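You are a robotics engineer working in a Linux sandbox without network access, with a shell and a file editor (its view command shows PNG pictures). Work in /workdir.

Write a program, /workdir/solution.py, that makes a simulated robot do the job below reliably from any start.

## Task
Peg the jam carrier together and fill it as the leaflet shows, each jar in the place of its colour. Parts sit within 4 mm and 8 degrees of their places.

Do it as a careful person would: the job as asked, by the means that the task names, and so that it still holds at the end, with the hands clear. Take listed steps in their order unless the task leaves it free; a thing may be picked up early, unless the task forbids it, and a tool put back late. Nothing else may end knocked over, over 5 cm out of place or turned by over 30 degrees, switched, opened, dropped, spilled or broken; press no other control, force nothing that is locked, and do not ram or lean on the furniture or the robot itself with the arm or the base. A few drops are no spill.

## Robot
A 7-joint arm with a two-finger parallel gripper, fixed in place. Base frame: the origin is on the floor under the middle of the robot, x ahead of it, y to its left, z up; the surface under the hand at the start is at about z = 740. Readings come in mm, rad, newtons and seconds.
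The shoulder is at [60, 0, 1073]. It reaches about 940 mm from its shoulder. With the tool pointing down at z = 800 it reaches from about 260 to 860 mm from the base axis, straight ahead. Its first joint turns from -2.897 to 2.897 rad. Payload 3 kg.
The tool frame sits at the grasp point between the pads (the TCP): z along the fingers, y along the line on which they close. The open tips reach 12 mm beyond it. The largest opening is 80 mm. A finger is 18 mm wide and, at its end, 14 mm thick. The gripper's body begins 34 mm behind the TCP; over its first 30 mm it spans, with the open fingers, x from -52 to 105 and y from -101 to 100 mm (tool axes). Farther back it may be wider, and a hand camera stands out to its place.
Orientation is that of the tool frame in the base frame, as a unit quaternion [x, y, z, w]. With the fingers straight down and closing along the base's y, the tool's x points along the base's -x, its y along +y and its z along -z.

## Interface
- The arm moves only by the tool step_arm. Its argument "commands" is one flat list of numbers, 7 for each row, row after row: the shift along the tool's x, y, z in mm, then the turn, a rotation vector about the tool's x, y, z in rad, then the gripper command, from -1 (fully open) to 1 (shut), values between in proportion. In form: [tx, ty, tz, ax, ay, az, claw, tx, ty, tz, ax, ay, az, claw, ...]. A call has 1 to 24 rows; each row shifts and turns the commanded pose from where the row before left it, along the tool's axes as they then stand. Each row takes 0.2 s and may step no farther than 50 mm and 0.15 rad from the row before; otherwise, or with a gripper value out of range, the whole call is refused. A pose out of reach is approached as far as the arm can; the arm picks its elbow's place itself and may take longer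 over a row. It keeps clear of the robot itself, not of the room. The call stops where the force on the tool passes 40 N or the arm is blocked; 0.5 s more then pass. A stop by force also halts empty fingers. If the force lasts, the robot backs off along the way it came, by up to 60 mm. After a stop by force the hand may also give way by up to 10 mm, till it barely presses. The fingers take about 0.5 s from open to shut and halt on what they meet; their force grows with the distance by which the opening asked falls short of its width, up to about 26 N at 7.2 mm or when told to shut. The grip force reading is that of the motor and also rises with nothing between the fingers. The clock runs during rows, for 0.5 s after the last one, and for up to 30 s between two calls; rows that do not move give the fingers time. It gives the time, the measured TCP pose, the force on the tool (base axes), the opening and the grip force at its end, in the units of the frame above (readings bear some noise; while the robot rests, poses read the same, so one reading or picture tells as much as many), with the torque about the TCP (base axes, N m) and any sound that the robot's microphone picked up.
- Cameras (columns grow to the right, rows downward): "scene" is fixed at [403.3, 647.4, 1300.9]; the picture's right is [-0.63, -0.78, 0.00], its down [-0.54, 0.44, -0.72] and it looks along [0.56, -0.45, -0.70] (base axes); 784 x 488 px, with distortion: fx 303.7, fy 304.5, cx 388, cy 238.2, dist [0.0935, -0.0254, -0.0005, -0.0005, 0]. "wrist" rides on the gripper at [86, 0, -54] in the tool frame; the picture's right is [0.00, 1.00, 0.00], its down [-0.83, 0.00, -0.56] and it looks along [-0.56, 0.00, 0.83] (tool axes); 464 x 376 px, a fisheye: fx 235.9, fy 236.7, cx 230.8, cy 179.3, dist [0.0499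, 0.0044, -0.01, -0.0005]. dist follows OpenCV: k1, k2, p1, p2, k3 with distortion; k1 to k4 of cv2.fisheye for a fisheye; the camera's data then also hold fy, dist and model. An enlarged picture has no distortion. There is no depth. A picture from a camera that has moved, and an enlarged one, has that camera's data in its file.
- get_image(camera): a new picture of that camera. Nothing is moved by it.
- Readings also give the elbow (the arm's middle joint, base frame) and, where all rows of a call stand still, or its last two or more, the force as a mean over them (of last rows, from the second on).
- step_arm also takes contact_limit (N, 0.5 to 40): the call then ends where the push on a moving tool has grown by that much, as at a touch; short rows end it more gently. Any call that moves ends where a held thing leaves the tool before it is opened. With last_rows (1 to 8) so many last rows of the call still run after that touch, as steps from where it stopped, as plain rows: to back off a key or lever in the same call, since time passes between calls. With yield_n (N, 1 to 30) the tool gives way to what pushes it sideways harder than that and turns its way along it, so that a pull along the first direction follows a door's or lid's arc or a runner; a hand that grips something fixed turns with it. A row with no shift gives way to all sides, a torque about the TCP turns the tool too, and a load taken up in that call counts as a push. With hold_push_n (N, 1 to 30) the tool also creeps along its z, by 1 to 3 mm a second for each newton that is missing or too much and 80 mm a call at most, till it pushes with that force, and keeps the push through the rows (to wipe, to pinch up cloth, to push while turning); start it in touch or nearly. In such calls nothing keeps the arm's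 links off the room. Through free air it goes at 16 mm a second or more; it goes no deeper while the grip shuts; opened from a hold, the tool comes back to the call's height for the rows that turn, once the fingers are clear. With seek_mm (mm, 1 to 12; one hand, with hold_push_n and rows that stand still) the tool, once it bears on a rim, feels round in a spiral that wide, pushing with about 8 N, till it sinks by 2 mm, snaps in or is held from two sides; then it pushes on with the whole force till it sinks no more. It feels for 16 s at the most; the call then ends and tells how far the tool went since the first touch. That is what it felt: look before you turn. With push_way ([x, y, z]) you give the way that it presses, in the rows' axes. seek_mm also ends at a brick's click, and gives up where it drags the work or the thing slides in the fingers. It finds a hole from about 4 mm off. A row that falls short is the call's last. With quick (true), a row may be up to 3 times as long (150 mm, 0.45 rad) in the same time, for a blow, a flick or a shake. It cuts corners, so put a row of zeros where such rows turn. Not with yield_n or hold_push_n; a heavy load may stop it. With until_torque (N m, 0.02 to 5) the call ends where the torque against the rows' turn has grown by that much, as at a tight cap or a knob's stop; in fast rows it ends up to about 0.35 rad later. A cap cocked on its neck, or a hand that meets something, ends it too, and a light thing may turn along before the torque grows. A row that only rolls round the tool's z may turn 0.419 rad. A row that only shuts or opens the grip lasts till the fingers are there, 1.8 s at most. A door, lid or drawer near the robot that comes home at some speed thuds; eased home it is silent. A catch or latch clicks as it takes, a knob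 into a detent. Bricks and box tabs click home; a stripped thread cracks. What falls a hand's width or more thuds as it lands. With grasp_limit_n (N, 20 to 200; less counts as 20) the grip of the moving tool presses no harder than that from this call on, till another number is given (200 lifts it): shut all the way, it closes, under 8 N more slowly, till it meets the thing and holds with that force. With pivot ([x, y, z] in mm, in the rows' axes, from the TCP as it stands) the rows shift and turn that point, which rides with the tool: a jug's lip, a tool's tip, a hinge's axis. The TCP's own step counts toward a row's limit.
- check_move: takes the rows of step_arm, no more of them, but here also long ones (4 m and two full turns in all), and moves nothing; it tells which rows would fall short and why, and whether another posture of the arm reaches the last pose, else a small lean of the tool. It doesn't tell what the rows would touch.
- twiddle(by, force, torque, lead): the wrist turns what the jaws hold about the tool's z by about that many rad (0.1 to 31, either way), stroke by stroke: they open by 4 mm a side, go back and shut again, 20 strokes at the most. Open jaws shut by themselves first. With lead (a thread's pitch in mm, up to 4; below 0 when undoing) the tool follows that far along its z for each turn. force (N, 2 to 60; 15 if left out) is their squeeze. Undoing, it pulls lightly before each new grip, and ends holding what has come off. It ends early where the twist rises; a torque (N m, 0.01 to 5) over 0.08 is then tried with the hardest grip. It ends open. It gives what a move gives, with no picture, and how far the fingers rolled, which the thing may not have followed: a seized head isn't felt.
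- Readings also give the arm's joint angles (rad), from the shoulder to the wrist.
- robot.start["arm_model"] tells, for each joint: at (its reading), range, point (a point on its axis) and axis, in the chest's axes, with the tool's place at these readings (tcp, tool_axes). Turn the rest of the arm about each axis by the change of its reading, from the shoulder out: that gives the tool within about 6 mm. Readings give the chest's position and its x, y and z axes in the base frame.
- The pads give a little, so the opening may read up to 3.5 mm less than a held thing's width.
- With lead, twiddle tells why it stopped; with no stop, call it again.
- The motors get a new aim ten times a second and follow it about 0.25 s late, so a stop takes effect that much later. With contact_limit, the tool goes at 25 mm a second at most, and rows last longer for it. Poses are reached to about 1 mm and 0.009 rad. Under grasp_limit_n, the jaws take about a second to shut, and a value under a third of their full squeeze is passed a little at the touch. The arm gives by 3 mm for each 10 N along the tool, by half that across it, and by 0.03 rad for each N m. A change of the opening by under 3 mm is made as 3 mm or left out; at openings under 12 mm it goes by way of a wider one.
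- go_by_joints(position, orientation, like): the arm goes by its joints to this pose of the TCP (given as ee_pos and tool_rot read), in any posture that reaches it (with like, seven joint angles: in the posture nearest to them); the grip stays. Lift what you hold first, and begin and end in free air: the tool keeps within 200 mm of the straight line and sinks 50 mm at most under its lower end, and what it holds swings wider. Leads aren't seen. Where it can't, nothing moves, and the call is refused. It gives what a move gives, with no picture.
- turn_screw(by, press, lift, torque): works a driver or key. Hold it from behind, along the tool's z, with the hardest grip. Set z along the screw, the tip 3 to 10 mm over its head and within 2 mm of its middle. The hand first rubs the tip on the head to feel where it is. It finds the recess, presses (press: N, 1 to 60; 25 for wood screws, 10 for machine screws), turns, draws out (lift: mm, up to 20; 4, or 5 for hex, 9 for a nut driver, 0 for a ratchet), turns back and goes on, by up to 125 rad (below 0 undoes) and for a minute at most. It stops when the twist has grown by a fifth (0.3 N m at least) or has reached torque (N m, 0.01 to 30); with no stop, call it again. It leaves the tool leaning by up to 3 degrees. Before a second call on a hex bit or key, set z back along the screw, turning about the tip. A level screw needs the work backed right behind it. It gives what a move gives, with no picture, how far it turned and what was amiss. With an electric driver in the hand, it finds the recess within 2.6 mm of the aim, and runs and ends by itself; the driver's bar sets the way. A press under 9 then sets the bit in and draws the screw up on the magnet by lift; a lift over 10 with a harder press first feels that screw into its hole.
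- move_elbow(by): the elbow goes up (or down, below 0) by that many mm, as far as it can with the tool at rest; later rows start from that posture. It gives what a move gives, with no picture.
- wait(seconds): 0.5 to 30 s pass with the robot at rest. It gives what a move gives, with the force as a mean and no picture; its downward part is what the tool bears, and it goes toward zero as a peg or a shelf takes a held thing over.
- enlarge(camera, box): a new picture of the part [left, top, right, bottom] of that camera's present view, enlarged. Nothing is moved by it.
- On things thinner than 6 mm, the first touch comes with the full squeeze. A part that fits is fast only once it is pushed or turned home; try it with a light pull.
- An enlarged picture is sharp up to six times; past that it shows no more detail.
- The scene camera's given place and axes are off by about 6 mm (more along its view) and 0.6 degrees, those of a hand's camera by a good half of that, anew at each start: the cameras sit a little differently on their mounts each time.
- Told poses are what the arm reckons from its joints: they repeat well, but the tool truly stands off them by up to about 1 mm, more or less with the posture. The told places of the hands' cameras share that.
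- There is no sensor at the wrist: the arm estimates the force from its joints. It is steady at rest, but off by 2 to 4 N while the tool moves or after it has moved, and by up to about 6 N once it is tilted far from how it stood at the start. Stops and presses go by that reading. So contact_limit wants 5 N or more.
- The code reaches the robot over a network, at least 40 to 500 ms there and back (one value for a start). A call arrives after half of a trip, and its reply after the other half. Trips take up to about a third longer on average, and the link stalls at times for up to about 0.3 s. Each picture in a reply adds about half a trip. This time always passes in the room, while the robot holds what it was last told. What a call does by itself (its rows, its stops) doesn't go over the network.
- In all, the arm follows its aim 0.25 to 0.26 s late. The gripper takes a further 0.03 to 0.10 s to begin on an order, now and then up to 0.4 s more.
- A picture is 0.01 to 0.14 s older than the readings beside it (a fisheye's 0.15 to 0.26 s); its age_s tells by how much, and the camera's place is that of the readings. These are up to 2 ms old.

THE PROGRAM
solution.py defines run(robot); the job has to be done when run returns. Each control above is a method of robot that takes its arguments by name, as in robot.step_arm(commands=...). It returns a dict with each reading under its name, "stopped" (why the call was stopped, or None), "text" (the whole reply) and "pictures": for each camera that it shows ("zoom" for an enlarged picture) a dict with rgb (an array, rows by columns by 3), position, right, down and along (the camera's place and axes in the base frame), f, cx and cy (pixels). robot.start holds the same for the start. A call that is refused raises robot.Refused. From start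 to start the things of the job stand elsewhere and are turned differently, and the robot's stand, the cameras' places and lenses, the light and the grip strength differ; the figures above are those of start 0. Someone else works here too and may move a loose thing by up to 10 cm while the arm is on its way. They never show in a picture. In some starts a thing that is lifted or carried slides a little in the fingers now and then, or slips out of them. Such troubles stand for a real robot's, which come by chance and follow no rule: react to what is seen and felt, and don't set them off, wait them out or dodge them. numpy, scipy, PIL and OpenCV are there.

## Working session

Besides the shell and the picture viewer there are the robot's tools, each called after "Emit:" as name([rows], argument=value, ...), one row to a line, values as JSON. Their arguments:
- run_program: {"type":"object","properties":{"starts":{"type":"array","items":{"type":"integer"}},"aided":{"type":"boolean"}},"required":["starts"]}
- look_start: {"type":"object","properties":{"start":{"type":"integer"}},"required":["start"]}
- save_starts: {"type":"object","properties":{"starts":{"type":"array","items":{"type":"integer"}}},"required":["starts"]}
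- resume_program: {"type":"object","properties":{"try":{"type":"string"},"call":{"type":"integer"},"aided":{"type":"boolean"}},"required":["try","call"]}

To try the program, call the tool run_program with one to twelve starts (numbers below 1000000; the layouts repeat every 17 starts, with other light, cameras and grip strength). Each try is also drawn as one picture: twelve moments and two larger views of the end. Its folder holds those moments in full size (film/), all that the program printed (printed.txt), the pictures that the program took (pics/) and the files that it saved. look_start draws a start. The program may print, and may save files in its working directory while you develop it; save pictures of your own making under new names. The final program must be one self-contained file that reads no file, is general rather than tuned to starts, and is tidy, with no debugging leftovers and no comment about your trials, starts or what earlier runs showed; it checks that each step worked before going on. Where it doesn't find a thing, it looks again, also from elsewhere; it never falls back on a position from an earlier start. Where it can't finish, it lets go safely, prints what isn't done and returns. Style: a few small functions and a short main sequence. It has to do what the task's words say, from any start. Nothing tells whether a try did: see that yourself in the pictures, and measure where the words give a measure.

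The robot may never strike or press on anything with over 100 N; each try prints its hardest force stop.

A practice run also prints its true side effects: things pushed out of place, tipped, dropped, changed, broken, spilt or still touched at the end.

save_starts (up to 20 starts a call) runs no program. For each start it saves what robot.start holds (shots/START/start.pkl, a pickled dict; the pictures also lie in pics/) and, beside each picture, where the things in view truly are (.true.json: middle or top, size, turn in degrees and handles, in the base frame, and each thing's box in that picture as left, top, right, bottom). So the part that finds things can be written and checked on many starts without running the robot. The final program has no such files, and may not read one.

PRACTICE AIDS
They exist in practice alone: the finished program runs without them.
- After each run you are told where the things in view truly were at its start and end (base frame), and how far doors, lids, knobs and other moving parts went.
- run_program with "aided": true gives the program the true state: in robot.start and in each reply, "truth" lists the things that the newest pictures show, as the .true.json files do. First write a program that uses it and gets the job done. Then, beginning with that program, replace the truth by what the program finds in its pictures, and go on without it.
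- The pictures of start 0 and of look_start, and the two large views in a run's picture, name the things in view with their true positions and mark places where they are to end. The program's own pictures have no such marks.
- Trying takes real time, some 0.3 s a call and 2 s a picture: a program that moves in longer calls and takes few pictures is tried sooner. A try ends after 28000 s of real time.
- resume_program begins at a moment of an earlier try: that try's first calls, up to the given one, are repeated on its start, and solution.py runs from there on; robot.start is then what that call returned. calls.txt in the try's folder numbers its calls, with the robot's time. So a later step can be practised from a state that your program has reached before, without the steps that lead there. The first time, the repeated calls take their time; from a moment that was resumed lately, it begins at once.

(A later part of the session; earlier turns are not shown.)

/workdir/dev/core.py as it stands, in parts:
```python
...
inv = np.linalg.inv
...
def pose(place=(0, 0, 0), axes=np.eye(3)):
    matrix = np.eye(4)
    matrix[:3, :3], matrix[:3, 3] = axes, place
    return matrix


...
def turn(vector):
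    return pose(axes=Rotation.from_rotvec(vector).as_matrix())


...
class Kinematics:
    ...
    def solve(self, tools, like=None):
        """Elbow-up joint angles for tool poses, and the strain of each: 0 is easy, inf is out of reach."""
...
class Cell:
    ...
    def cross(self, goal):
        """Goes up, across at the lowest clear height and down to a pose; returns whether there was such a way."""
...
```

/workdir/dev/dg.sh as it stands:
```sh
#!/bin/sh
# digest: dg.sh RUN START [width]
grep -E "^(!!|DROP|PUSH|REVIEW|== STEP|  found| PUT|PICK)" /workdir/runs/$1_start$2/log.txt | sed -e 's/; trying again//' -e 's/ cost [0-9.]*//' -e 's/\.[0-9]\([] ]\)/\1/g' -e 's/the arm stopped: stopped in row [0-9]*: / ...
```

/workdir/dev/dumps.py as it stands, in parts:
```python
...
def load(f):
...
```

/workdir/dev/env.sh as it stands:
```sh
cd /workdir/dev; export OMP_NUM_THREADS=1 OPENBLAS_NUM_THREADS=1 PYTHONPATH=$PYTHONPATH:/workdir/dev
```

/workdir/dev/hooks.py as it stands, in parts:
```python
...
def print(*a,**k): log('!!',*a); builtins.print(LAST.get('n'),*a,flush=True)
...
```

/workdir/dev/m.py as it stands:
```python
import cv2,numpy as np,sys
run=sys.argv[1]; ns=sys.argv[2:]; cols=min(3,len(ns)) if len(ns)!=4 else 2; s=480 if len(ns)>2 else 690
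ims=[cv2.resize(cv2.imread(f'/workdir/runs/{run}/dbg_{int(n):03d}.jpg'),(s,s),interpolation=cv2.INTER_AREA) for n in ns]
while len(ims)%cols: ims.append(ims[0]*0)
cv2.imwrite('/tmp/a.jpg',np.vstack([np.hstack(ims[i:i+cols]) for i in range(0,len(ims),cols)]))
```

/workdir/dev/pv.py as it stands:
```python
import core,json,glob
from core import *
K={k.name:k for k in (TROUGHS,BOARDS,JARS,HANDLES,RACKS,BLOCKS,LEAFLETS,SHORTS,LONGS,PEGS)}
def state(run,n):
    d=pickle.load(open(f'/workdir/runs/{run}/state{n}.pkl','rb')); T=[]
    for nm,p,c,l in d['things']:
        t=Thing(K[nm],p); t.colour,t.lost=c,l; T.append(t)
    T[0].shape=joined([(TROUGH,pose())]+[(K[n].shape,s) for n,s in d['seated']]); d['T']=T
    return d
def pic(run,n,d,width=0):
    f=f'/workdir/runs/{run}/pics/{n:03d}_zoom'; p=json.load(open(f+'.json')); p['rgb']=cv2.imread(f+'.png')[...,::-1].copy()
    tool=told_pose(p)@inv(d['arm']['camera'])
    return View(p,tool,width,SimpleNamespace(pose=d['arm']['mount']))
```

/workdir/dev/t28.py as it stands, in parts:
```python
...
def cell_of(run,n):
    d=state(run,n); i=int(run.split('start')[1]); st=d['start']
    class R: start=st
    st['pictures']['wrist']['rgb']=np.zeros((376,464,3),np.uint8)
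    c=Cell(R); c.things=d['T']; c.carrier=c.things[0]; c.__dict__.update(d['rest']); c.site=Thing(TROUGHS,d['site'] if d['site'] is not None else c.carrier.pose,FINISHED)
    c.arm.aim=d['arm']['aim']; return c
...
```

View /tmp/a.jpg

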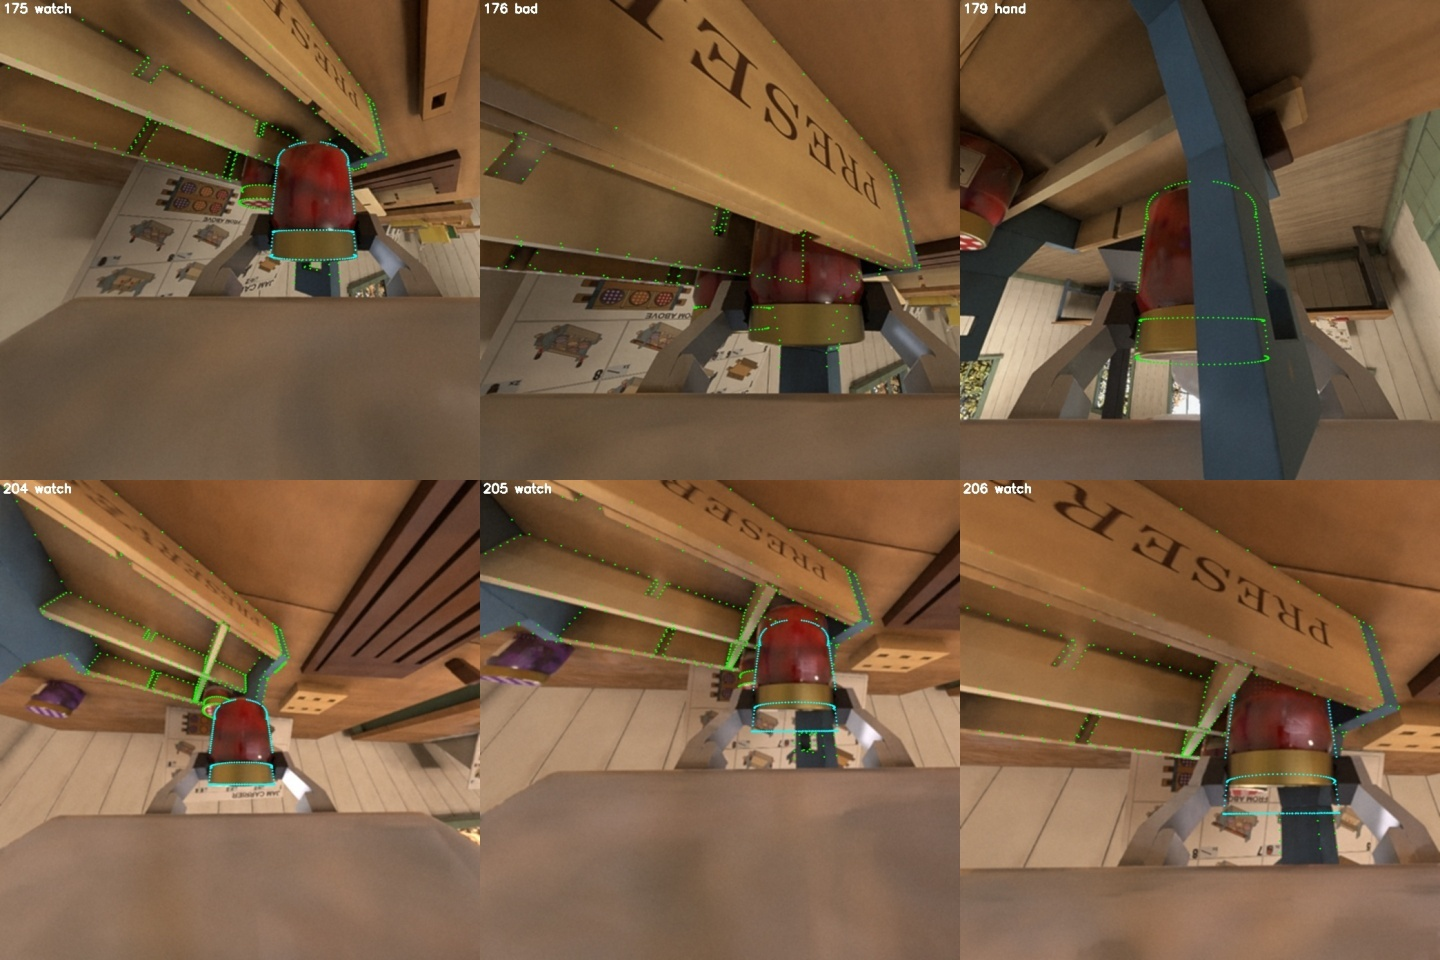

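```bash
cd /workdir/dev; . ./env.sh; cat t28.py | head -40; cat > /tmp/t.py <<'EOF'
from t28 import *
import pickle
for run,n in (('026_start7',254),('026_start7',255),('026_start13',238)):
    c=cell_of(run,n)
    if isinstance(c,tuple): c,v=c[:2]
    d=pickle.load(open(f'/workdir/runs/{run}/v{n:03d}.pkl','rb'))
    tool=d['view']['tool']; grip=d['grip']
    part=tool@inv(grip); 
    up=pose(part[:3,3],(turn(np.cross(part[:3,2],Z)*1.0)@part)[:3,:3])
    for T in (tool,up@grip):
        j,s=c.arm.kinematics.solve([T]); print(run,n,np.round(T[:3,3]),np.round(T[:3,2],2),np.round(j[0],2),s)
print(c.arm.kinematics.limits)
EOF
python3 /tmp/t.py
```

```text
import core
from pv import *
from t27 import topview
def cell_of(run,n):
    d=state(run,n); i=int(run.split('start')[1]); st=d['start']
    class R: start=st
    st['pictures']['wrist']['rgb']=np.zeros((376,464,3),np.uint8)
    c=Cell(R); c.things=d['T']; c.carrier=c.things[0]; c.__dict__.update(d['rest']); c.site=Thing(TROUGHS,d['site'] if d['site'] is not None else c.carrier.pose,FINISHED)
    c.arm.aim=d['arm']['aim']; return c
def P(v): return shift(*v[:3])@turn(rad(np.array(v[3:])))
if __name__=='__main__':
    c=cell_of('024_start6',16); h=c.all(HANDLES)[0]; topview(c,f='/tmp/a6.png')
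    kind=HANDLES; seats=STEPS[15][2]; things=c.others(h)
    puts=rate(c,kind.grips,[entering(kind,c.carrier.pose@s) for s in seats],things,movable(c,()))
    plan=cheapest(kind.grips,rate_lifting(c,h,h.pose,things,movable(c,())),puts)
    a=c.arm; here=shift(z=60)@plan.start@plan.grip.pose; goal=plan.end@kind.route[0]@plan.grip.pose
    j0=a.kinematics.solve([here])[0][0]; j1=a.kinematics.solve([goal])[0][0]
    np.set_printoptions(precision=2); print(j0,j1,here[:3,3],goal[:3,3],a.kinematics.limits)
    levels = min(here[2, 3], goal[2, 3]) + np.arange(0, 400, 20)
    starts, ends = ([shift(z=max(0, level - tool[2, 3])) @ tool for level in levels] for tool in (here, goal))
    (firsts, s0), (lasts, strain) = a.kinematics.solve(starts, j0), a.kinematics.solve(ends, j1)
    for l,f,la,s,s_ in zip(levels,firsts,lasts,strain,s0):
        J=np.linspace(f,la,30); tools=a.kinematics.forward(J)[0]; pl=tools@inv(plan.grip.pose)
        g=gaps(HANDLE,pl,things).min(0); r=c.room(tools,J,22,things).min(0)
        print(int(l),'%.1f %.1f'%(s_,s),g,r)
    print([t.kind.name for t in things])Traceback (most recent call last):
  File "/tmp/t.py", line 4, in <module>
    c=cell_of(run,n)
  File "/workdir/dev/t28.py", line 5, in cell_of
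    d=state(run,n); i=int(run.split('start')[1]); st=d['start']
  File "/workdir/dev/pv.py", line 5, in state
    d=pickle.load(open(f'/workdir/runs/{run}/state{n}.pkl','rb')); T=[]
                  ~~~~^^^^^^^^^^^^^^^^^^^^^^^^^^^^^^^^^^^^^^^^^^
FileNotFoundError: [Errno 2] No such file or directory: '/workdir/runs/026_start7/state254.pkl'
```

```bash
cd /workdir/dev; . ./env.sh; sed -i 's/c=cell_of(run,n)/c=cell_of(run,13)/' /tmp/t.py; python3 /tmp/t.py; grep -n "" /workdir/runs/026_start13/calls.txt | sed -n 1594,1604p
```

```text
026_start7 254 [536. 368. 918.] [ 0.  -0.7 -0.7] [ 0.8  0.7 -0.   1.5 -0.5  1.6 -0.6] [0.]
026_start7 254 [536. 368. 918.] [ 0.  -0.7 -0.7] [ 0.8  0.7 -0.   1.5 -0.5  1.6 -0.6] [0.]
026_start7 255 [536. 367. 865.] [ 0.  -0.8 -0.5] [ 0.9  0.9 -0.   1.3 -0.6  1.8 -0.6] [0.]
026_start7 255 [536. 367. 865.] [ 0.  -0.8 -0.5] [ 0.9  0.9 -0.   1.3 -0.6  1.8 -0.6] [0.]
1594:1594 2803.6 s step_arm
1595:1595 2805.4 s step_arm
1596:1596 2806.9 s step_arm
1597:1597 2808.2 s step_arm
1598:1598 2810.1 s step_arm
1599:1599 2812.8 s go_by_joints
1600:1600 2817.2 s step_arm
1601:1601 2818.5 s wait
1602:1602 2818.7 s enlarge
1603:1603 2821.1 s step_arm
1604:1604 2824.4 s step_armTraceback (most recent call last):
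  File "/tmp/t.py", line 4, in <module>
    c=cell_of(run,13)
  File "/workdir/dev/t28.py", line 5, in cell_of
    d=state(run,n); i=int(run.split('start')[1]); st=d['start']
  File "/workdir/dev/pv.py", line 7, in state
    t=Thing(K[nm],p); t.colour,t.lost=c,l; T.append(t)
            ~^^^^
KeyError: 'junk'
```

```bash
cd /workdir; awk '/^== STEP 5 /{p=1} p{print; n++} n>26{exit}' runs/026_start12/log.txt | grep -v TRUE | cut -c1-190; echo; awk '/^PICK peg.*call 500/{p=1} p{print; n++} n>22{exit}' runs/026_start13/log.txt | grep -v TRUE | cut -c1-190; tail -5 runs/026_start13/printed.txt | cut -c1-300
```

```text
== STEP 5 peg call 325 real 938 clock 631
  look peg  [-1.3 -0.1 0.0 -0.0 -0.0 -3.3] 0.97 #56
PICK peg  grip 4 cost 2.5 at [8.7 737.3] call 331
  hover 0.86 [0.9 0.0 0.7] #57 
  width 14.8
!! the arm stopped: the held thing left the tool; the commanded pose is now the measured one; trying again
REFIND peg
  likely [51.3 706.0 42.0]u1.0 [158.3 687.3 16.6]u-0.2 [267.8 742.8 25.5]u-0.1 [141.2 705.6 17.0]u-0.2 #58
  examine 0.30 [51.2 705.4 752.9 0.8 -3.1 136.0] #59 3 call 361
  examine 0.45 [140.5 704.8 757.4 95.0 11.2 59.4] #60 3 call 370
  examine 0.18 [283.8 721.5 769.1 75.7 -101.5 -116.8] #61 3 call 379
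  likely [458.3 306.2 26.0]u1.0 [227.6 448.3 32.0]u1.0 [77.1 560.2 51.9]u0.1 [207.8 631.4 26.0]u1.0 #62
  examine 0.28 [458.2 306.7 740.0 -0.0 -0.0 100.2] #63 3 call 407
  examine 0.31 [227.1 453.9 744.3 12.9 -2.6 48.8] #64 3 call 418
  examine 0.38 [97.0 579.7 788.5 77.5 -33.5 -38.4] #65 3 call 427
  likely [443.2 297.9 7.2]u-0.0 [91.3 585.4 38.2]u-0.1 [440.2 296.5 7.0]u-0.0 [127.9 619.8 37.2]u0.2 #66
  examine 0.28 [464.6 314.5 747.2 105.6 36.0 -105.6] #67 3 call 453
  examine 0.33 [110.5 604.2 780.4 92.9 -32.1 -43.5] #68 3 call 463
  examine 0.40 [462.6 312.6 760.2 94.9 -39.1 -31.2] #69 3 call 477
!! I cannot find the peg; trying again
REVIEW
  look trough  [0.5 0.3 0.0 0.0 -0.0 -0.1] 0.72 #70
  look jar purple [-0.7 -0.3 0.0 0.0 0.0 -0.1] 0.93 #71
  look jar red [0.2 0.3 0.0 0.0 0.0 -0.0] 0.92 #72
  look handle  [-0.3 -0.3 -0.0 -0.0 -0.0 -0.0] 0.90 #73
REFIND peg
  likely [167.3 677.5 17.0]u-0.2 [50.9 706.1 42.1]u1.0 [13.0 669.4 23.2]u-0.0 [266.7 735.6 32.4]u0.1 #74

PICK peg  grip 2 cost 2.1 at [480.8 412.0] call 500
  hover 0.98 [-0.2 0.5 -0.1] #88 
  width 14.9
!! the arm stopped: the held thing left the tool; the commanded pose is now the measured one; trying again
REFIND peg
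  likely [610.5 266.7 21.2]u0.1 [609.7 308.0 23.0]u-0.0 [536.2 302.5 21.4]u0.1 [607.1 268.2 23.2]u-0.0 #89
  examine 0.51 [651.6 268.2 745.7 64.5 -65.6 -64.9] #90 3 call 530
  examine 0.46 [646.1 310.5 746.5 65.5 -66.4 -63.8] #91 3 call 539
  examine 0.57 [513.5 302.0 748.5 68.9 70.8 74.1] #92 3 call 548
  likely [620.3 -194.3 7.2]u-0.0 [615.5 -195.7 7.0]u-0.0 [572.1 200.6 36.2]u1.0 [530.7 202.5 23.5]u0.0 #93
  examine 0.29 [645.9 -204.5 747.2 57.8 -84.7 -84.7] #94 3 call 579
  examine 0.25 [589.3 -185.6 747.0 79.0 51.3 51.3] #95 3 call 592
  examine 0.35 [565.6 219.7 764.0 23.0 19.6 -85.1] #96 3 call 601
  likely [870.2 175.4 8.6]u0.0 [575.4 190.7 44.2]u1.0 [771.1 -387.0 7.9]u0.0 [560.7 158.4 23.0]u-0.0 #97
  examine 0.30 [877.8 201.3 747.5 87.4 24.1 -45.7] #98 3 call 626
  examine 0.31 [569.9 181.7 759.9 -18.9 2.0 -172.2] #99 3 call 636
  examine 0.19 [756.5 -366.6 746.7 88.5 17.5 43.4] #100 3 call 646
!! I cannot find the peg; trying again
REFIND peg
  likely [608.0 266.4 23.0]u-0.0 [605.7 265.9 23.0]u-0.0 [605.9 267.9 23.2]u0.0 [701.2 171.4 7.2]u-0.0 #101
  examine 0.52 [650.6 268.3 746.2 62.1 -65.8 -63.5] #102 3 call 665
  examine 0.77 [586.5 264.3 749.4 67.6 72.5 72.9] #103 3 call 674
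  examine 0.66 [586.6 263.9 749.0 68.3 71.7 73.6] #104 3 call 683
18 I cannot find the trough; trying again
18 I cannot find the trough; trying again
18 GAVE UP: I cannot find the trough
18 I cannot see the finished carrier. Not done: red jar, purple jar, purple jar, orange jar, orange jar, handle, peg, peg.
18 END real 18884 calls 4829
```

```bash
cd /workdir/dev; python3 m.py 026_start12 57 58 60; cp /tmp/a.jpg /tmp/b.jpg; python3 m.py 026_start13 89 92 103; python3 -c "
import cv2,numpy as np
cv2.imwrite('/tmp/a.jpg',np.vstack([cv2.imread('/tmp/b.jpg'),cv2.imread('/tmp/a.jpg')]))"; sed -n 340,348p ../runs/026_start12/calls.txt;  sed -n 505,515p ../runs/026_start13/calls.txt
```

```text
340 659.5 s step_arm
341 660.9 s go_by_joints
342 661.8 s step_arm
343 665.1 s step_arm
344 668.0 s go_by_joints
345 669.2 s wait
346 669.4 s enlarge
347 672.2 s go_by_joints
348 673.5 s wait
505 959.9 s step_arm
506 961.0 s step_arm
507 962.5 s step_arm
508 963.8 s step_arm
509 965.6 s step_arm
510 967.1 s go_by_joints
511 968.0 s step_arm
512 971.3 s step_arm
513 975.8 s go_by_joints
514 977.1 s wait
515 977.3 s enlarge
```

View /tmp/a.jpg

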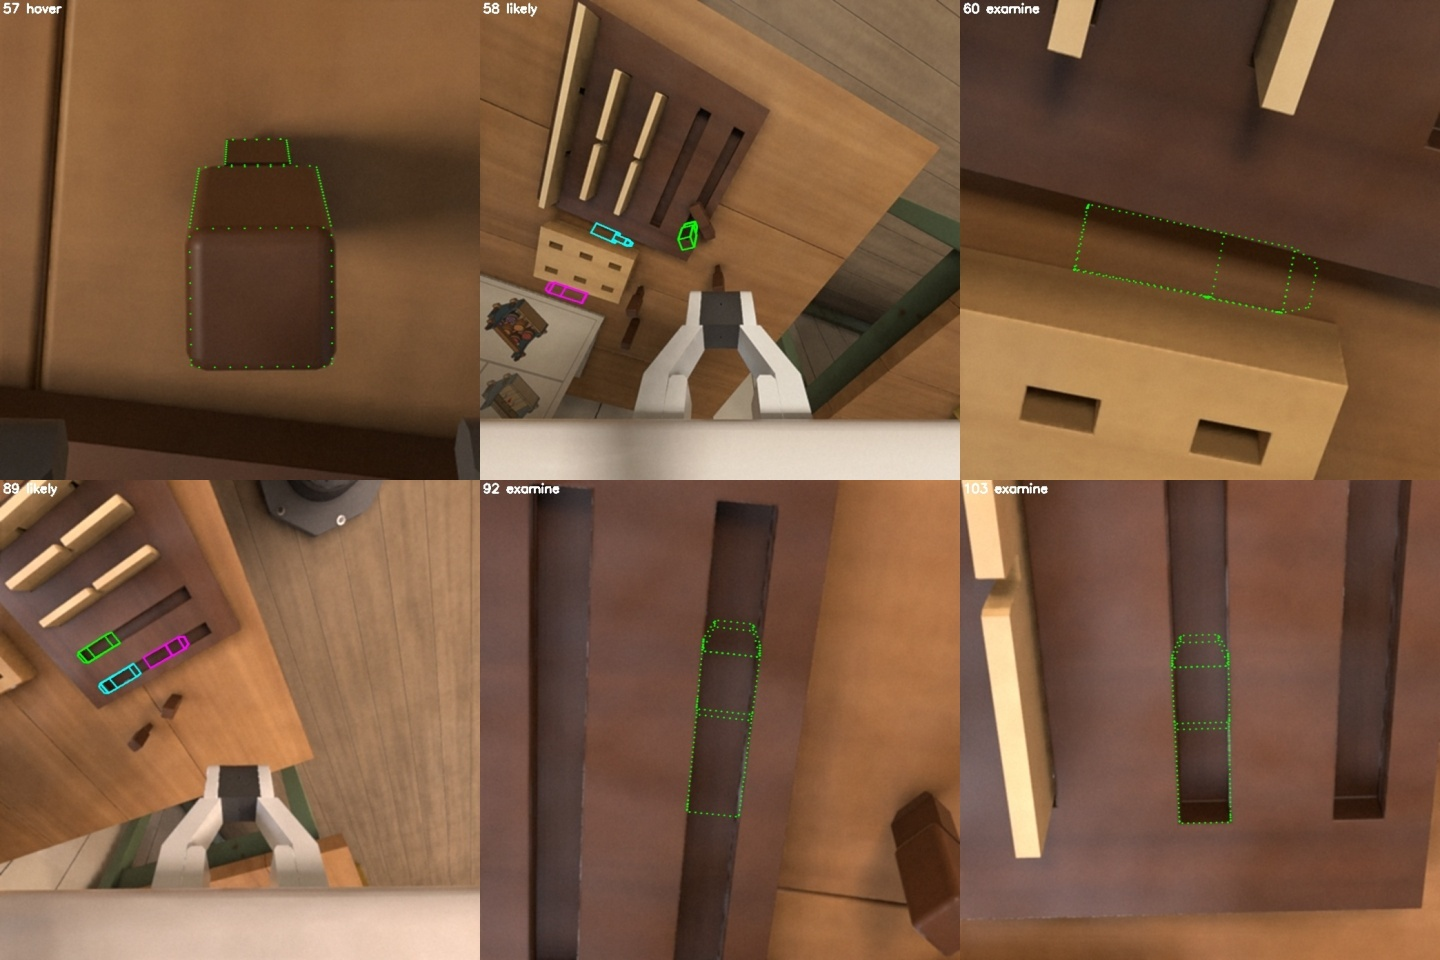

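```bash
cd /workdir; for s in 0 14 10 15; do echo "=== $s"; dev/dg.sh 026 $s 520 "^[0-9]+ peg.*(!!|PUT)" | head -7; done
```

```text
=== 0
3 peg: PICK peg  grip 13 at [516 275] call 158 | !! the held thing left the tool |   found [520 264 747 -47 80 47] | PICK peg  grip 9 at [532 286] call 250 |  PUT at [506 -426] | PICK jar purple grip 0 at [668 -339] call 277 |  PUT at [777 -109] | DROP jar lift 51 call 302 | !! DEV DROP |   found [573 -198 740 -0 -0 -61] | REVIEW | PICK peg  grip 2 at [455 285] call 361 | 
4 peg: PICK peg  grip 1 at [706 305] call 400 |  PUT at [603 -318] | PICK peg  grip 2 at [673 275] call 423 | 
5 peg: DROP peg lift 26 call 463 | !! DEV DROP |   found [819 409 747 15 89 -15] | PUSH peg [844 400] call 497 | !! I find no way to shift the peg | REVIEW | PUSH peg [844 400] call 513 | !! I find no way to shift the peg | PUSH peg [844 400] call 516 | !! I find no way to shift the peg | PUSH peg [844 400] call 519 | !! GAVE UP: I find no way to shift the peg | 
6 peg: PICK peg  grip 2 at [567 594] call 523 | DROP peg swing 80 height 180 call 532 | !! DEV DROP |   found [528 566 747 -39 83 39] | PICK peg  grip 9 at [545 586] call 560 |  PUT at [484 577] | PICK peg  grip 7 at [462 592] call 583 |  PUT at [484 577] | PICK peg  grip 7 at [461 592] call 608 |  PUT at [484 577] | PICK peg  grip 7 at [461 592] call 633 |  PUT at [484 577] | PICK peg  grip 7 at [461 592] call 658 |  PUT at [484 577] | PICK peg  grip 7 at [461 593] call 683 |  PUT at [484 577] | PICK peg  grip 7 a
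17 peg: PICK peg  grip 1 at [604 -318] call 1575 | !! the held thing left the tool |   found [605 -333 747 45 81 -45] | PICK peg  grip 11 at [618 -355] call 1610 | DROP peg swing 154 height 79 call 1621 | !! DEV DROP |   found [660 -244 751 92 -26 -24] | REVIEW | PICK peg  grip 23 at [646 -265] call 1671 |  PUT at [505 -248] |   found [509 -264 747 75 59 59] | PICK peg  grip 23 at [534 -270] call 1718 |  PUT at [505 -248] | PICK peg  grip 1 at [505 -248] call 1743 | !! the arm stopped: the held thing left the tool 
18 peg: PICK peg  grip 7 at [532 -424] call 1783 |  PUT at [450 -302] | !! the peg did not come down |   found [445 -296 747 99 -43 99] | PICK peg  grip 11 at [462 -315] call 1826 | !! the arm stopped: the held thing left the tool |   found [538 -85 747 81 -46 -46] | REVIEW | PICK peg  grip 23 at [516 -99] call 1869 |  PUT at [505 -178] | PICK peg  grip 1 at [506 -177] call 1895 | !! The carrier is pegged together and filled. | !! END real 7504 calls 1960 | 
=== 14
3 peg: PICK peg  grip 2 at [290 287] call 156 | !! the held thing left the tool | !! I cannot find the peg | REVIEW | !! I cannot find the peg |   found [523 367 747 85 34 34] | !! I cannot find the peg |   found [294 273 748 90 3 2] | PICK peg  grip 23 at [296 247] call 658 |  PUT at [729 -66] | PICK peg  grip 3 at [728 -66] call 684 | DROP peg swing 97 height 179 call 693 | !! GAVE UP: DEV DROP | 
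4 peg: PICK peg  grip 2 at [553 498] call 699 | DROP peg swing 113 height 180 call 708 | !! DEV DROP |   found [603 406 747 59 82 82] | PICK jar orange grip 0 at [593 375] call 753 |  PUT at [659 3] | PICK peg  grip 21 at [627 415] call 775 |  PUT at [741 192] | PICK peg  grip 23 at [764 178] call 798 |  PUT at [764 -136] | PICK peg  grip 2 at [765 -135] call 824 | 
5 peg: PICK peg  grip 13 at [484 661] call 861 | DROP peg swing 85 height 80 call 870 | !! DEV DROP |   found [531 667 747 3 -125 -125] | PICK peg  grip 30 at [529 693] call 895 |  PUT at [608 444] | PICK peg  grip 21 at [624 425] call 920 |  PUT at [609 439] | PICK peg  grip 21 at [589 425] call 943 |  PUT at [609 439] | PICK peg  grip 21 at [589 425] call 966 |  PUT at [609 439] | PICK peg  grip 21 at [589 425] call 989 |  PUT at [609 439] | PICK peg  grip 21 at [589 425] call 1012 |  PUT at [609 439] | PICK peg 
17 peg: !! I cannot find the peg | REVIEW | !! I cannot find the trough | !! GAVE UP: I cannot find the trough | 
18 peg: !! I cannot find the trough | REVIEW | !! I cannot find the trough | !! GAVE UP: I cannot find the trough | !! I cannot see the finished carrier. Not done: purple jar, orange jar, orange jar, handle, peg, peg. | !! END real 19531 calls 3426 | 
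=== 10
3 peg: DROP peg lift 47 call 171 | !! DEV DROP |   found [333 322 740 -0 0 -75] | PICK peg  grip 2 at [333 322] call 205 | 
4 peg: PICK peg  grip 2 at [368 572] call 243 | DROP peg swing 130 height 179 call 252 | !! DEV DROP |   found [447 577 747 3 89 -3] | PICK peg  grip 30 at [474 575] call 280 |  PUT at [-58 610] | !! the peg has slid in the fingers | !! there is no room to put the peg down | !! GAVE UP: there is no room to put the peg down | 
5 peg: PICK peg  grip 13 at [292 478] call 304 |  PUT at [252 356] | DROP peg lift 47 call 327 | !! DEV DROP |   found [-45 614 747 -95 47 95] | PUSH peg [-61 636] call 404 | !! I find no way to shift the peg | REVIEW | PUSH peg [-61 636] call 420 | !! I find no way to shift the peg | PUSH peg [-61 636] call 423 | !! I find no way to shift the peg | PUSH peg [-61 636] call 426 | !! GAVE UP: I find no way to shift the peg | 
6 peg: PICK peg  grip 2 at [391 654] call 430 | DROP peg swing 140 height 180 call 440 | !! DEV DROP |   found [271 361 747 83 40 40] | PICK peg  grip 30 at [293 345] call 468 |  PUT at [487 157] |   found [503 154 747 12 -120 -120] | PICK peg  grip 21 at [498 178] call 512 |  PUT at [726 -77] | PICK peg  grip 23 at [743 -99] call 535 |  PUT at [742 -98] | PICK peg  grip 2 at [743 -99] call 560 | 
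18 peg: PICK peg  grip 1 at [104 705] call 1153 | !! the peg has slid in the fingers |  PUT at [567 112] | PICK peg  grip 1 at [566 111] call 1178 | !! The carrier is pegged together and filled. | !! END real 3836 calls 1238 | 
=== 15
6 peg: DROP peg lift 33 call 273 | !! DEV DROP |   found [526 480 747 88 20 20] | PICK peg  grip 30 at [539 456] call 316 |  PUT at [596 436] | !! the peg has slid in the fingers | !! there is no room to put the peg down | !! GAVE UP: there is no room to put the peg down | 
17 peg: DROP peg lift 45 call 830 | !! DEV DROP |   found [222 667 740 -0 -0 -160] | PICK peg  grip 1 at [223 667] call 864 | 
18 peg: DROP peg lift 62 call 898 | !! DEV DROP |   found [238 718 740 -0 -0 -24] | PICK peg  grip 1 at [239 719] call 932 | !! The carrier is pegged together and filled. | !! END real 2898 calls 1007 | 
```

```bash
cd /workdir; awk '/^== STEP 3 /{p=1} p{print; n++} n>62{exit}' runs/026_start14/log.txt | grep -v -E "TRUE|look" | cut -c1-130 | awk 'NR<12 || /found|!!/' ; cd dev; . ./env.sh; python3 - <<'EOF'
import pickle,glob
for s,lo in ((13,100),(14,20)):
    for f in sorted(glob.glob(f'/workdir/runs/026_start{s}/v*.pkl')):
        n=int(f[-7:-4])
        if n<lo: continue
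        import core
        try: d=pickle.load(open(f,'rb'))
        except Exception as e: print(e); break
        P=[(t['centre'],t['tilt']) for t in d['truth'] or [] if t['name']=='peg' and t['tilt']>10]
        if P: print(s,n,P); break
EOF
```

```text
== STEP 3 peg call 153 real 507 clock 325
PICK peg  grip 2 cost 2.2 at [290.2 287.4] call 156
  hover 0.96 [-0.4 -0.1 0.6] #26 
  width 15.0
  stop: stopped in row 3: the held thing left the tool; the commanded pose is now the measured one [0.7 -1.0 -0.9] call 165
!! the arm stopped: stopped in row 3: the held thing left the tool; the commanded pose is now the measured one; trying again
REFIND peg
  likely [417.6 388.5 7.2]u-0.0 [234.2 525.9 23.2]u-0.0 [386.8 236.0 22.0]u0.2 [417.8 388.1 7.0]u-0.0 #27
  examine 0.13 [436.9 366.3 750.6 56.2 -101.6 -106.9] #28 3 call 185
  examine 0.55 [220.7 525.8 749.4 45.9 96.1 100.5] #29 3 call 194
  examine 0.37 [371.2 256.2 757.3 80.9 15.9 46.7] #30 3 call 203
!! I cannot find the peg; trying again
!! I cannot find the peg; trying again
  found [523.0 367.1 747.0 85.3 34.0 34.0]
13 127 [([519.0, 1174.0, 7.0], 90)]
14 94 [([629.0, 415.0, 747.0], 90), ([649.0, 37.0, 747.0], 90)]
```

```bash
cd /workdir; awk '/^== STEP 3 /{p=1} p{print; n++} /call 658/{exit}' runs/026_start14/log.txt | grep -v -E "TRUE" | cut -c1-130 | tail -22 | head -14; cd dev;  python3 m.py 026_start14 27 28 30
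```

```text
  look peg  [0.1 0.0 1.4 0.0 2.7 -0.0] 0.16 #64
REFIND peg
  likely [367.1 262.6 7.2]u-0.0 [386.6 242.0 7.2]u-0.0 [453.6 171.2 7.2]u-0.0 [555.3 341.8 25.5]u1.0 #65
  examine 0.66 [372.6 237.4 747.2 42.9 -99.9 -99.9] #66 3 call 525
  examine 0.28 [367.3 260.1 747.2 36.2 84.6 -36.2] #67 3 call 534
  examine 0.28 [435.2 191.1 747.2 85.8 32.1 32.1] #68 3 call 543
  likely [246.6 544.4 23.0]u0.0 [442.2 182.3 7.2]u-0.0 [249.1 545.3 23.2]u0.0 [407.9 224.0 7.2]u-0.0 #69
  examine 0.76 [228.3 530.2 750.0 45.4 98.2 98.7] #70 3 call 567
  examine 0.26 [459.2 162.3 747.2 -99.3 43.6 99.3] #71 3 call 576
  examine 0.67 [228.1 530.4 749.0 45.2 97.2 98.8] #72 3 call 585
  likely [428.9 357.0 7.0]u-0.0 [362.5 277.4 26.0]u1.0 [381.2 248.3 7.0]u-0.0 [387.1 248.1 7.2]u0.0 #73
  examine 0.00 [446.1 376.5 747.0 85.7 -32.4 -32.4] #74 3 call 610
  examine 0.12 [363.3 276.7 740.0 0.0 -0.0 -92.9] #75 3 call 619
  examine 0.27 [400.1 229.2 747.0 42.5 -100.2 -100.2] #76 3 call 628
```

View /tmp/a.jpg

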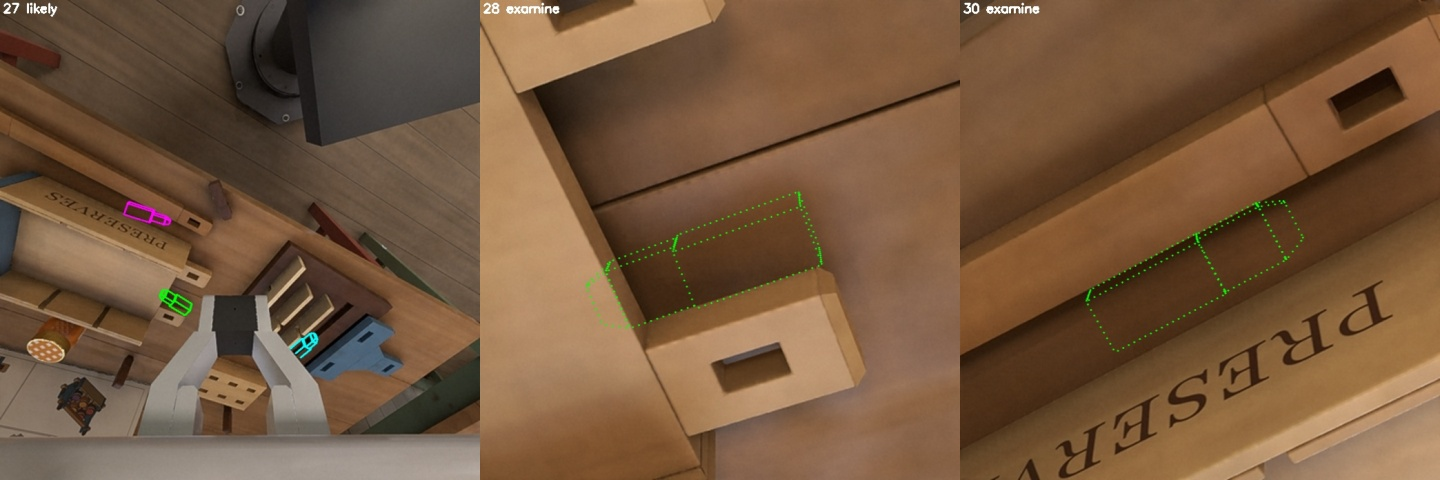

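```bash
cd /workdir; awk '/^== STEP 2 /{p=1} p{print; n++} /REVIEW/&&p{exit}' runs/026_start3/log.txt | cut -c1-200 | head -48
```

```text
== STEP 2 end board call 178 real 532 clock 317
  look end board  [-0.1 0.0 0.0 0.0 0.0 -0.1] 0.99 #26
PICK end board  grip 0 cost 0.0 at [-58.9 482.3] call 182
  hover 0.91 [0.1 0.4 0.1] #27 
  width 41.9
   hand [0.0 0.0 0.0 -0.0 0.0 -0.0] 0.91 car [0.0 -0.7 0.0] 0.80 at [49.0 -0.2 154.6 0.1 -0.1 0.2] F [-1.6 1.3 -1.0] #28
       TRUE car [-1.2 0.7 0.7] t0 end[-156.5 -0.7 236.0] y0 t0 end[108.2 0.3 81.0] y0 t0
   hand [-0.1 -0.0 -0.0 0.0 -0.0 0.0] 0.90 car [-0.4 0.2 0.0] 0.90 at [48.2 -0.0 -0.4 0.1 -0.1 -0.3] F [-0.5 0.5 -0.1] #29
       TRUE car [-0.8 0.5 0.6] t0 end[-155.7 -0.2 81.0] y0 t0 end[108.2 0.2 81.0] y0 t0
   hand [-0.1 -0.0 -0.0 0.0 -0.0 0.0] 0.55 car [0.1 -0.1 0.1] 0.90 at [29.7 -0.1 0.1 0.0 0.2 -0.4] F [-0.6 0.3 -2.9] #30
       TRUE car [-0.8 0.6 0.5] t0 end[-140.4 -1.0 82.0] y0 t2 end[108.2 0.0 81.0] y0 t0
   hand [-0.1 -0.0 -0.0 0.0 -0.0 0.0] 0.28 car [14.5 0.9 -0.1] 0.70 at [14.1 0.5 0.8 -0.1 0.1 0.2] F [-1.1 1.1 -2.6] #31
       TRUE car [-0.6 -0.5 0.6] t0 end[-130.6 -0.6 83.0] y0 t6 end[108.2 0.2 81.0] y0 t0
   hand [-0.1 -0.0 -0.0 0.0 -0.0 0.0] 0.27 car [8.0 -1.2 0.4] 0.82 at [7.2 0.2 0.0 -0.1 0.2 -0.6] F [0.4 1.4 1.9] #32
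       TRUE car [-1.4 -0.1 0.2] t0 end[-122.5 0.0 81.0] y0 t6 end[108.7 0.7 81.0] y0 t0
   hand [-0.1 -0.0 -0.0 0.0 -0.0 0.0] 0.29 car [13.7 1.2 -0.3] 0.94 at [13.1 -0.2 -0.1 0.1 -0.0 0.1] F [-0.3 -0.5 1.8] #33
       TRUE car [-1.2 0.2 0.5] t0 end[-128.4 -0.3 81.0] y0 t6 end[108.2 -0.1 81.0] y0 t0
   hand [-0.1 -0.0 -0.0 0.0 -0.0 0.0] 0.29 car [13.5 0.2 0.1] 0.69 at [14.6 1.2 2.5 0.1 -0.1 0.0] F [0.1 0.8 -2.8] #34
       TRUE car [-1.4 0.2 0.4] t1 end[-130.1 -0.9 84.0] y0 t6 end[108.2 -0.3 81.0] y0 t1
  BACK 3
   hand [-0.1 -0.0 -0.0 0.0 -0.0 0.0] 0.52 car [-1.0 -0.2 -0.4] 0.93 at [28.8 0.5 0.7 0.1 -0.1 0.4] F [1.8 1.1 -1.0] #35
       TRUE car [-1.7 0.8 -0.3] t0 end[-138.2 -1.5 81.0] y0 t2 end[109.6 -0.0 81.0] y0 t0
   hand [-0.1 -0.0 -0.0 0.0 -0.0 0.0] 0.49 car [-0.1 -0.0 -0.0] 0.88 at [28.7 -0.4 0.9 -0.1 0.4 -0.1] F [0.8 1.4 -0.2] #36
       TRUE car [-1.5 0.8 -0.3] t0 end[-138.7 -0.6 81.0] y0 t1 end[109.6 0.0 81.0] y0 t0
   hand [-0.0 0.0 0.2 0.0 -0.0 0.0] 0.93 car [-0.2 0.2 0.0] 0.90 at [47.9 0.1 0.2 0.1 -0.0 -0.3] F [0.5 0.0 1.0] #37
       TRUE car [-1.3 0.6 -0.3] t0 end[-155.7 -0.4 81.0] y0 t0 end[109.6 -0.1 81.0] y0 t0
   hand [0.1 0.0 0.5 0.0 0.0 0.0] 0.92 car [0.4 -0.3 -0.0] 0.81 at [47.8 0.2 175.2 0.0 0.1 0.3] F [0.7 -0.2 -0.4] #38
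       TRUE car [-1.7 0.9 -0.3] t0 end[-155.2 -1.3 256.0] y0 t0 end[109.6 -0.1 81.0] y0 t0
   hand [0.1 0.0 0.6 0.0 0.0 -0.0] 0.94 car [0.1 -0.0 0.0] 0.80 at [47.8 0.2 175.2 0.1 0.0 0.3] F [0.6 -0.1 -0.5] #39
       TRUE car [-1.7 0.9 -0.3] t0 end[-155.2 -1.3 256.0] y0 t0 end[109.6 -0.1 81.0] y0 t0
   hand [0.1 0.2 0.6 0.0 0.0 0.0] 0.93 car [-0.3 0.1 -0.0] 0.89 at [46.7 1.0 0.3 0.1 -0.1 0.3] F [-0.5 0.0 -0.9] #40
       TRUE car [-1.5 0.8 -0.3] t0 end[-153.8 -1.7 82.0] y0 t0 end[109.6 -0.1 81.0] y0 t0
   hand [0.0 -0.1 0.6 0.1 0.0 0.1] 0.90 car [0.1 0.2 -0.0] 0.90 at [48.5 -0.2 0.1 -0.0 -0.1 0.2] F [0.1 0.0 -0.2] #41
       TRUE car [-1.5 0.6 -0.3] t0 end[-155.7 -0.5 81.0] y0 t0 end[109.6 -0.0 81.0] y0 t0
   hand [0.0 -0.1 0.6 0.1 0.0 0.1] 0.42 car [0.0 -0.1 0.1] 0.89 at [30.6 0.3 0.4 -0.0 -0.1 -0.3] F [-1.1 -0.4 -2.2] #42
       TRUE car [-1.1 -0.2 0.7] t0 end[-141.4 0.4 82.0] y0 t2 end[109.1 0.7 81.0] y0 t0
   hand [0.0 -0.1 0.6 0.1 0.0 0.1] 0.27 car [14.3 -0.0 -0.1] 0.91 at [13.5 -0.8 -0.2 -0.2 0.5 -0.1] F [0.3 0.5 0.9] #43
       TRUE car [-1.0 0.6 -0.2] t0 end[-130.6 -1.0 81.0] y0 t6 end[108.2 0.5 81.0] y0 t0
   hand [0.0 -0.1 0.6 0.1 0.0 0.1] 0.28 car [11.4 -0.9 0.6] 0.93 at [12.0 -0.4 0.5 -0.0 -0.1 -0.5] F [-1.4 -0.8 0.1] #44
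       TRUE car [-1.7 0.3 0.2] t0 end[-127.0 -0.1 81.0] y0 t6 end[108.7 0.8 81.0] y0 t0
  stop: stopped in row 5: the held thing left the tool; the commanded pose is now the measured one [0.2 0.0 0.2] call 251
  carrier 0.93 #45
!! the end board has slipped out of the fingers; trying again
REFIND end board
  likely [140.7 470.8 81.0]u1.0 [135.6 478.2 97.0]u1.0 [127.6 567.0 81.0]u1.0 [132.5 563.6 97.0]u1.0 #46
  examine 0.10 [139.7 471.6 740.0 -0.0 0.0 -178.1] #47 3 call 274
  examine 0.12 [134.2 479.7 756.0 -0.0 0.0 2.8] #48 3 call 283
  examine 0.11 [125.8 568.3 740.0 -0.0 -0.0 2.3] #49 3 call 292
```

```bash
cd /workdir/dev; python3 m.py 026_start3 41 42 ; cd ..; for r in runs/024_start* runs/026_start{0,7,10,12,13,14,15}; do echo -n "$r: "; awk '/^== STEP [12] /{p=1} /^== STEP 3 /{p=0} p&&/^   hand/&&/ at \[(29|30|31)\./{printf "%s ",$8} p&&/^   hand/{n++} END{print n}' $r/log.txt; done
```

```text
runs/024_start1: 0.87 0.88 0.84 11
runs/024_start11: 0.88 0.95 8
runs/024_start2: 0.95 0.92 9
runs/024_start4: 0.96 0.97 0.98 0.89 13
runs/024_start5: 0.96 0.95 9
runs/024_start6: 0.92 0.96 10
runs/024_start8: 0.91 0.94 8
runs/024_start9: 0.93 0.92 8
runs/026_start0: 0.92 0.95 0.97 10
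runs/026_start7: 0.92 0.91 9
runs/026_start10: 0.90 0.88 0.94 10
runs/026_start12: 0.85 0.88 9
runs/026_start13: 0.90 0.88 0.89 12
runs/026_start14: 0.95 4
runs/026_start15: 0.90 0.95 8
```

View /tmp/a.jpg

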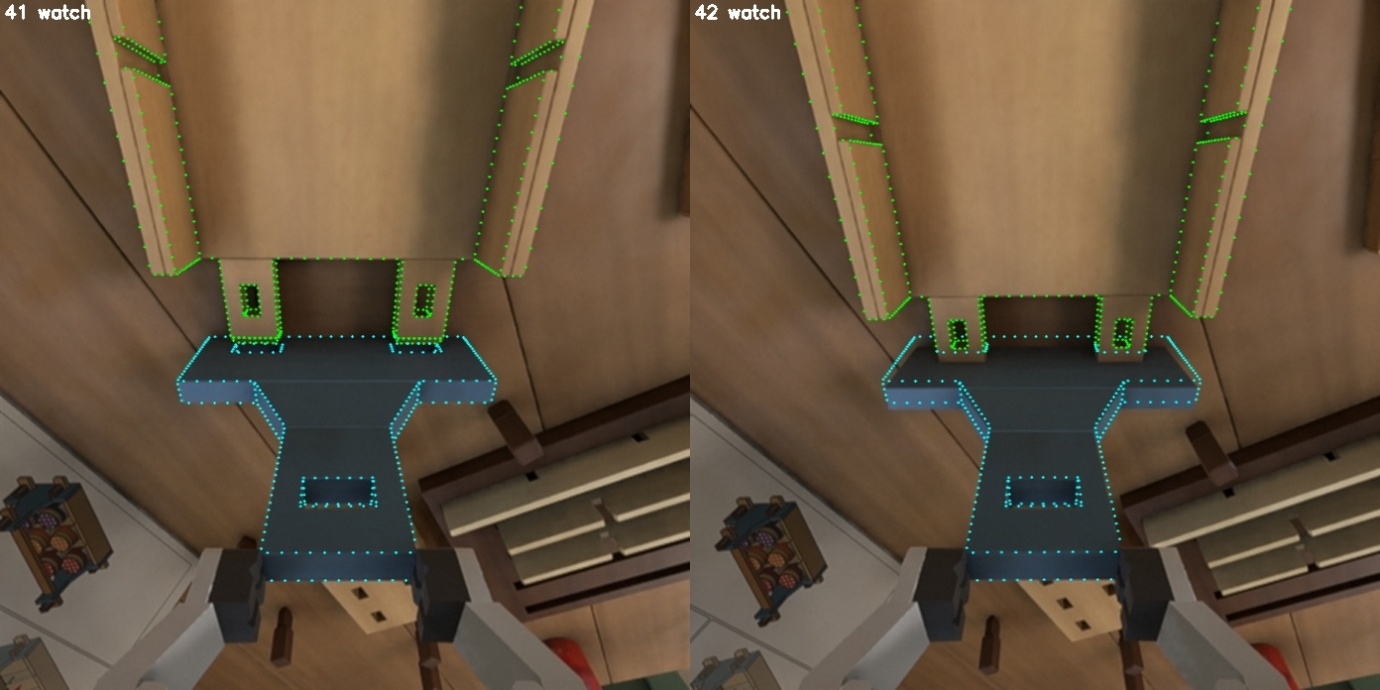

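```bash
cd /workdir/dev; . ./env.sh; cat ed.py; cat t32.py | head -40; cat t15.py | head -60; cat dumps.py; mkdir -p old/v026; cp p?_*.py hooks.py old/v026/
```

```text
def sub(f,a,b):
    s=open(f).read(); assert s.count(a)==1,(f,a,s.count(a)); open(f,'w').write(s.replace(a,b))
def between(f,a,b,new):
    s=open(f).read(); i=s.index(a); j=s.index(b,i) if b else len(s); open(f,'w').write(s[:i]+new+s[j:])
from t28 import *
rng=np.random.default_rng(0); out=[]
for run,n in (('024_start5',18),('024_start1',5),('024_start2',4),('024_start9',17),('024_start11',3),('024_start8',6),('024_start6',5),('024_start4',3)):
    c=cell_of(run,n); pg=c.all(PEGS)[0]; things=c.others(pg); fixed=[t for t in things if t.kind not in LOOSE and t.kind is not LEAFLETS]; cnt=0
    while cnt<8:
        k=rng.integers(2); xy=c.carrier.middle[:2]+rng.uniform(-330,330,2); place=on_table(*xy,rng.uniform(0,6.28))@PEGS.rests[2-k]
        g=gaps(PEG,place[None],things,60.)[0]
        if g.min()<0 or min(x for x,t in zip(g,things) if t in fixed)>=40 or c.overhang(PEG.corners,place[None])[0]>25 or norm(xy-(60,0))>720: continue
        cnt+=1; pg.pose=place; t0=time.time(); log=[]
        for it in range(4):
            if min(o.cost for o in rate_lifting(c,pg,pg.pose,things,movable(c,(pg,))))<np.inf: log.append('grip'); break
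            if (q:=plan_scoop(c,pg,movable(c,(pg,)))): log+=['%d'%len(q.in_way),'scoop']; break
            try: p,e=plan_push(c,pg)
            except Trouble: log.append("STUCK%s"%rel(c.carrier.pose,pg.pose@shift(z=26))[:2].round()); break
            log.append('p%d/%d'%(norm((e-pg.pose)[:3,3])+.5,np.degrees(np.arccos(min(1,-p[0,2,2])))+.5)); pg.pose=e
        out.append(log[-1]); print(things[g.argmin()].kind.name[:4],round(g.min()),*log,'%.0fs'%(time.time()-t0),end=' | ',flush=True)
print({k:out.count(k) for k in set(out)})
import core
from data import *
K={k.name:k for k in (TROUGHS,BOARDS,JARS,HANDLES,RACKS,BLOCKS,LEAFLETS,SHORTS,LONGS,PEGS)}
def go(i):
    d=dataset(i); T=truth_things(d); cell=Cell(Fake(i)); L,cell.outline=pickle.load(open(f'surv{i}.pkl','rb')); log=[]; t0=time.time()
    for n,p,c,l in L:
        t=Thing(K[n],p); t.colour=c; t.lost=l; cell.things.append(t)
        if n=='peg' and not l and p[2,2]>.5: t.pose=min((u for u in T if u.kind is PEGS),key=lambda u:norm(u.middle-t.middle)).pose
    cell.carrier=cell.things[0]; cell.arm.aim=pose()
    def locate(c,t):
        if t.lost: t.pose=max((u for u in T if u.kind is PEGS),key=lambda u:min(norm(u.middle[:2]-p[:2,3]) for n,p,_,l in L if not l)).pose; t.lost=False
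        return t
    def pick(c,t,plan): c.held=t; c.pinch=plan.grip; c.grip=plan.grip.pose; log.append('%s%d:%.1f'%(t.kind.name[:2],[g is plan.grip for g in t.kind.grips].index(True),plan.cost))
    def put(c,p): log[-1]+='>(%d,%d°)'%(norm(p[:2,3]-c.held.pose[:2,3]),np.degrees(norm(rotvec(inv(p)@c.held.pose))))*1; c.held.pose=p; c.held=None
    def withdraw(c): c.held=None
    core.locate,core.pick,core.put_down,core.insert,core.release=locate,pick,put,lambda c,s:0,lambda c,s:withdraw(c)
    try:
        make_room(cell); log.append('|')
        for s in STEPS: install(cell,*s)
    except Trouble as t:
        log.append('FAIL '+str(t)); pickle.dump(([(t.kind.name,t.pose,t.colour,t.lost,t.shape) for t in cell.things],cell.outline,cell.site.pose if cell.site else None),open(f'/tmp/fail{i}.pkl','wb'))
    print(i,*log,round(time.time()-t0),flush=True)
for i in map(int,sys.argv[1:]): go(i)
import core,glob,re
from core import *
K={k.name:k for k in (TROUGHS,BOARDS,JARS,HANDLES,RACKS,BLOCKS,LEAFLETS,SHORTS,LONGS,PEGS)}
_shapes={}
def load(f):
    d=pickle.load(open(f,'rb')); v=View.__new__(View); v.__dict__.update(d['view']); v.tones=np.sqrt(v.rgb.astype(np.float32)*255); v.hand=[(PALM,v.tool)]+hand_parts(v.tool,d['width'])[1:]
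    T=[]
    for n,p,c,l in d['things']:
        t=Thing(K[n],p); t.colour,t.lost=c,l; T.append(t)
    key=(f.split('/')[-2],len(d['seated']))
    if key not in _shapes: _shapes[key]=joined([(TROUGH,pose())]+[(K[n].shape,s) for n,s in d['seated']])
    T[0].shape=_shapes[key]
    held=T[d['held']] if d['held'] is not None else None
    return SimpleNamespace(view=v,things=T,held=held,grip=d['grip'],pinch=d['pinch'],truth=d['truth'],width=d['width'],
        blockers=lambda *o:[(t.shape,t.pose) for t in T if t not in o and not t.lost])
def true_offset(d):
    if not d.truth: return None
    mid=apply(d.view.tool@inv(d.pinch),d.held.shape.middle)
    t=min(d.truth,key=lambda t:norm(t['centre']-mid)); e=(t['centre']-mid)@d.view.tool[:3,:3]
    nom=np.degrees(np.arccos(np.clip((d.view.tool@inv(d.pinch))[2,2],-1,1)))
    return (e,t['tilt'],nom) if norm(e)<40 else None
def hovers(run):
    L=open(f'/workdir/runs/{run}/log.txt').read().split('\n'); out=[]; new=False
    for l in L:
        if l.startswith('  width'): new=True
        elif new and 'hand [' in l: out.append(int(l.split('#')[1])); new=False
    return out
```

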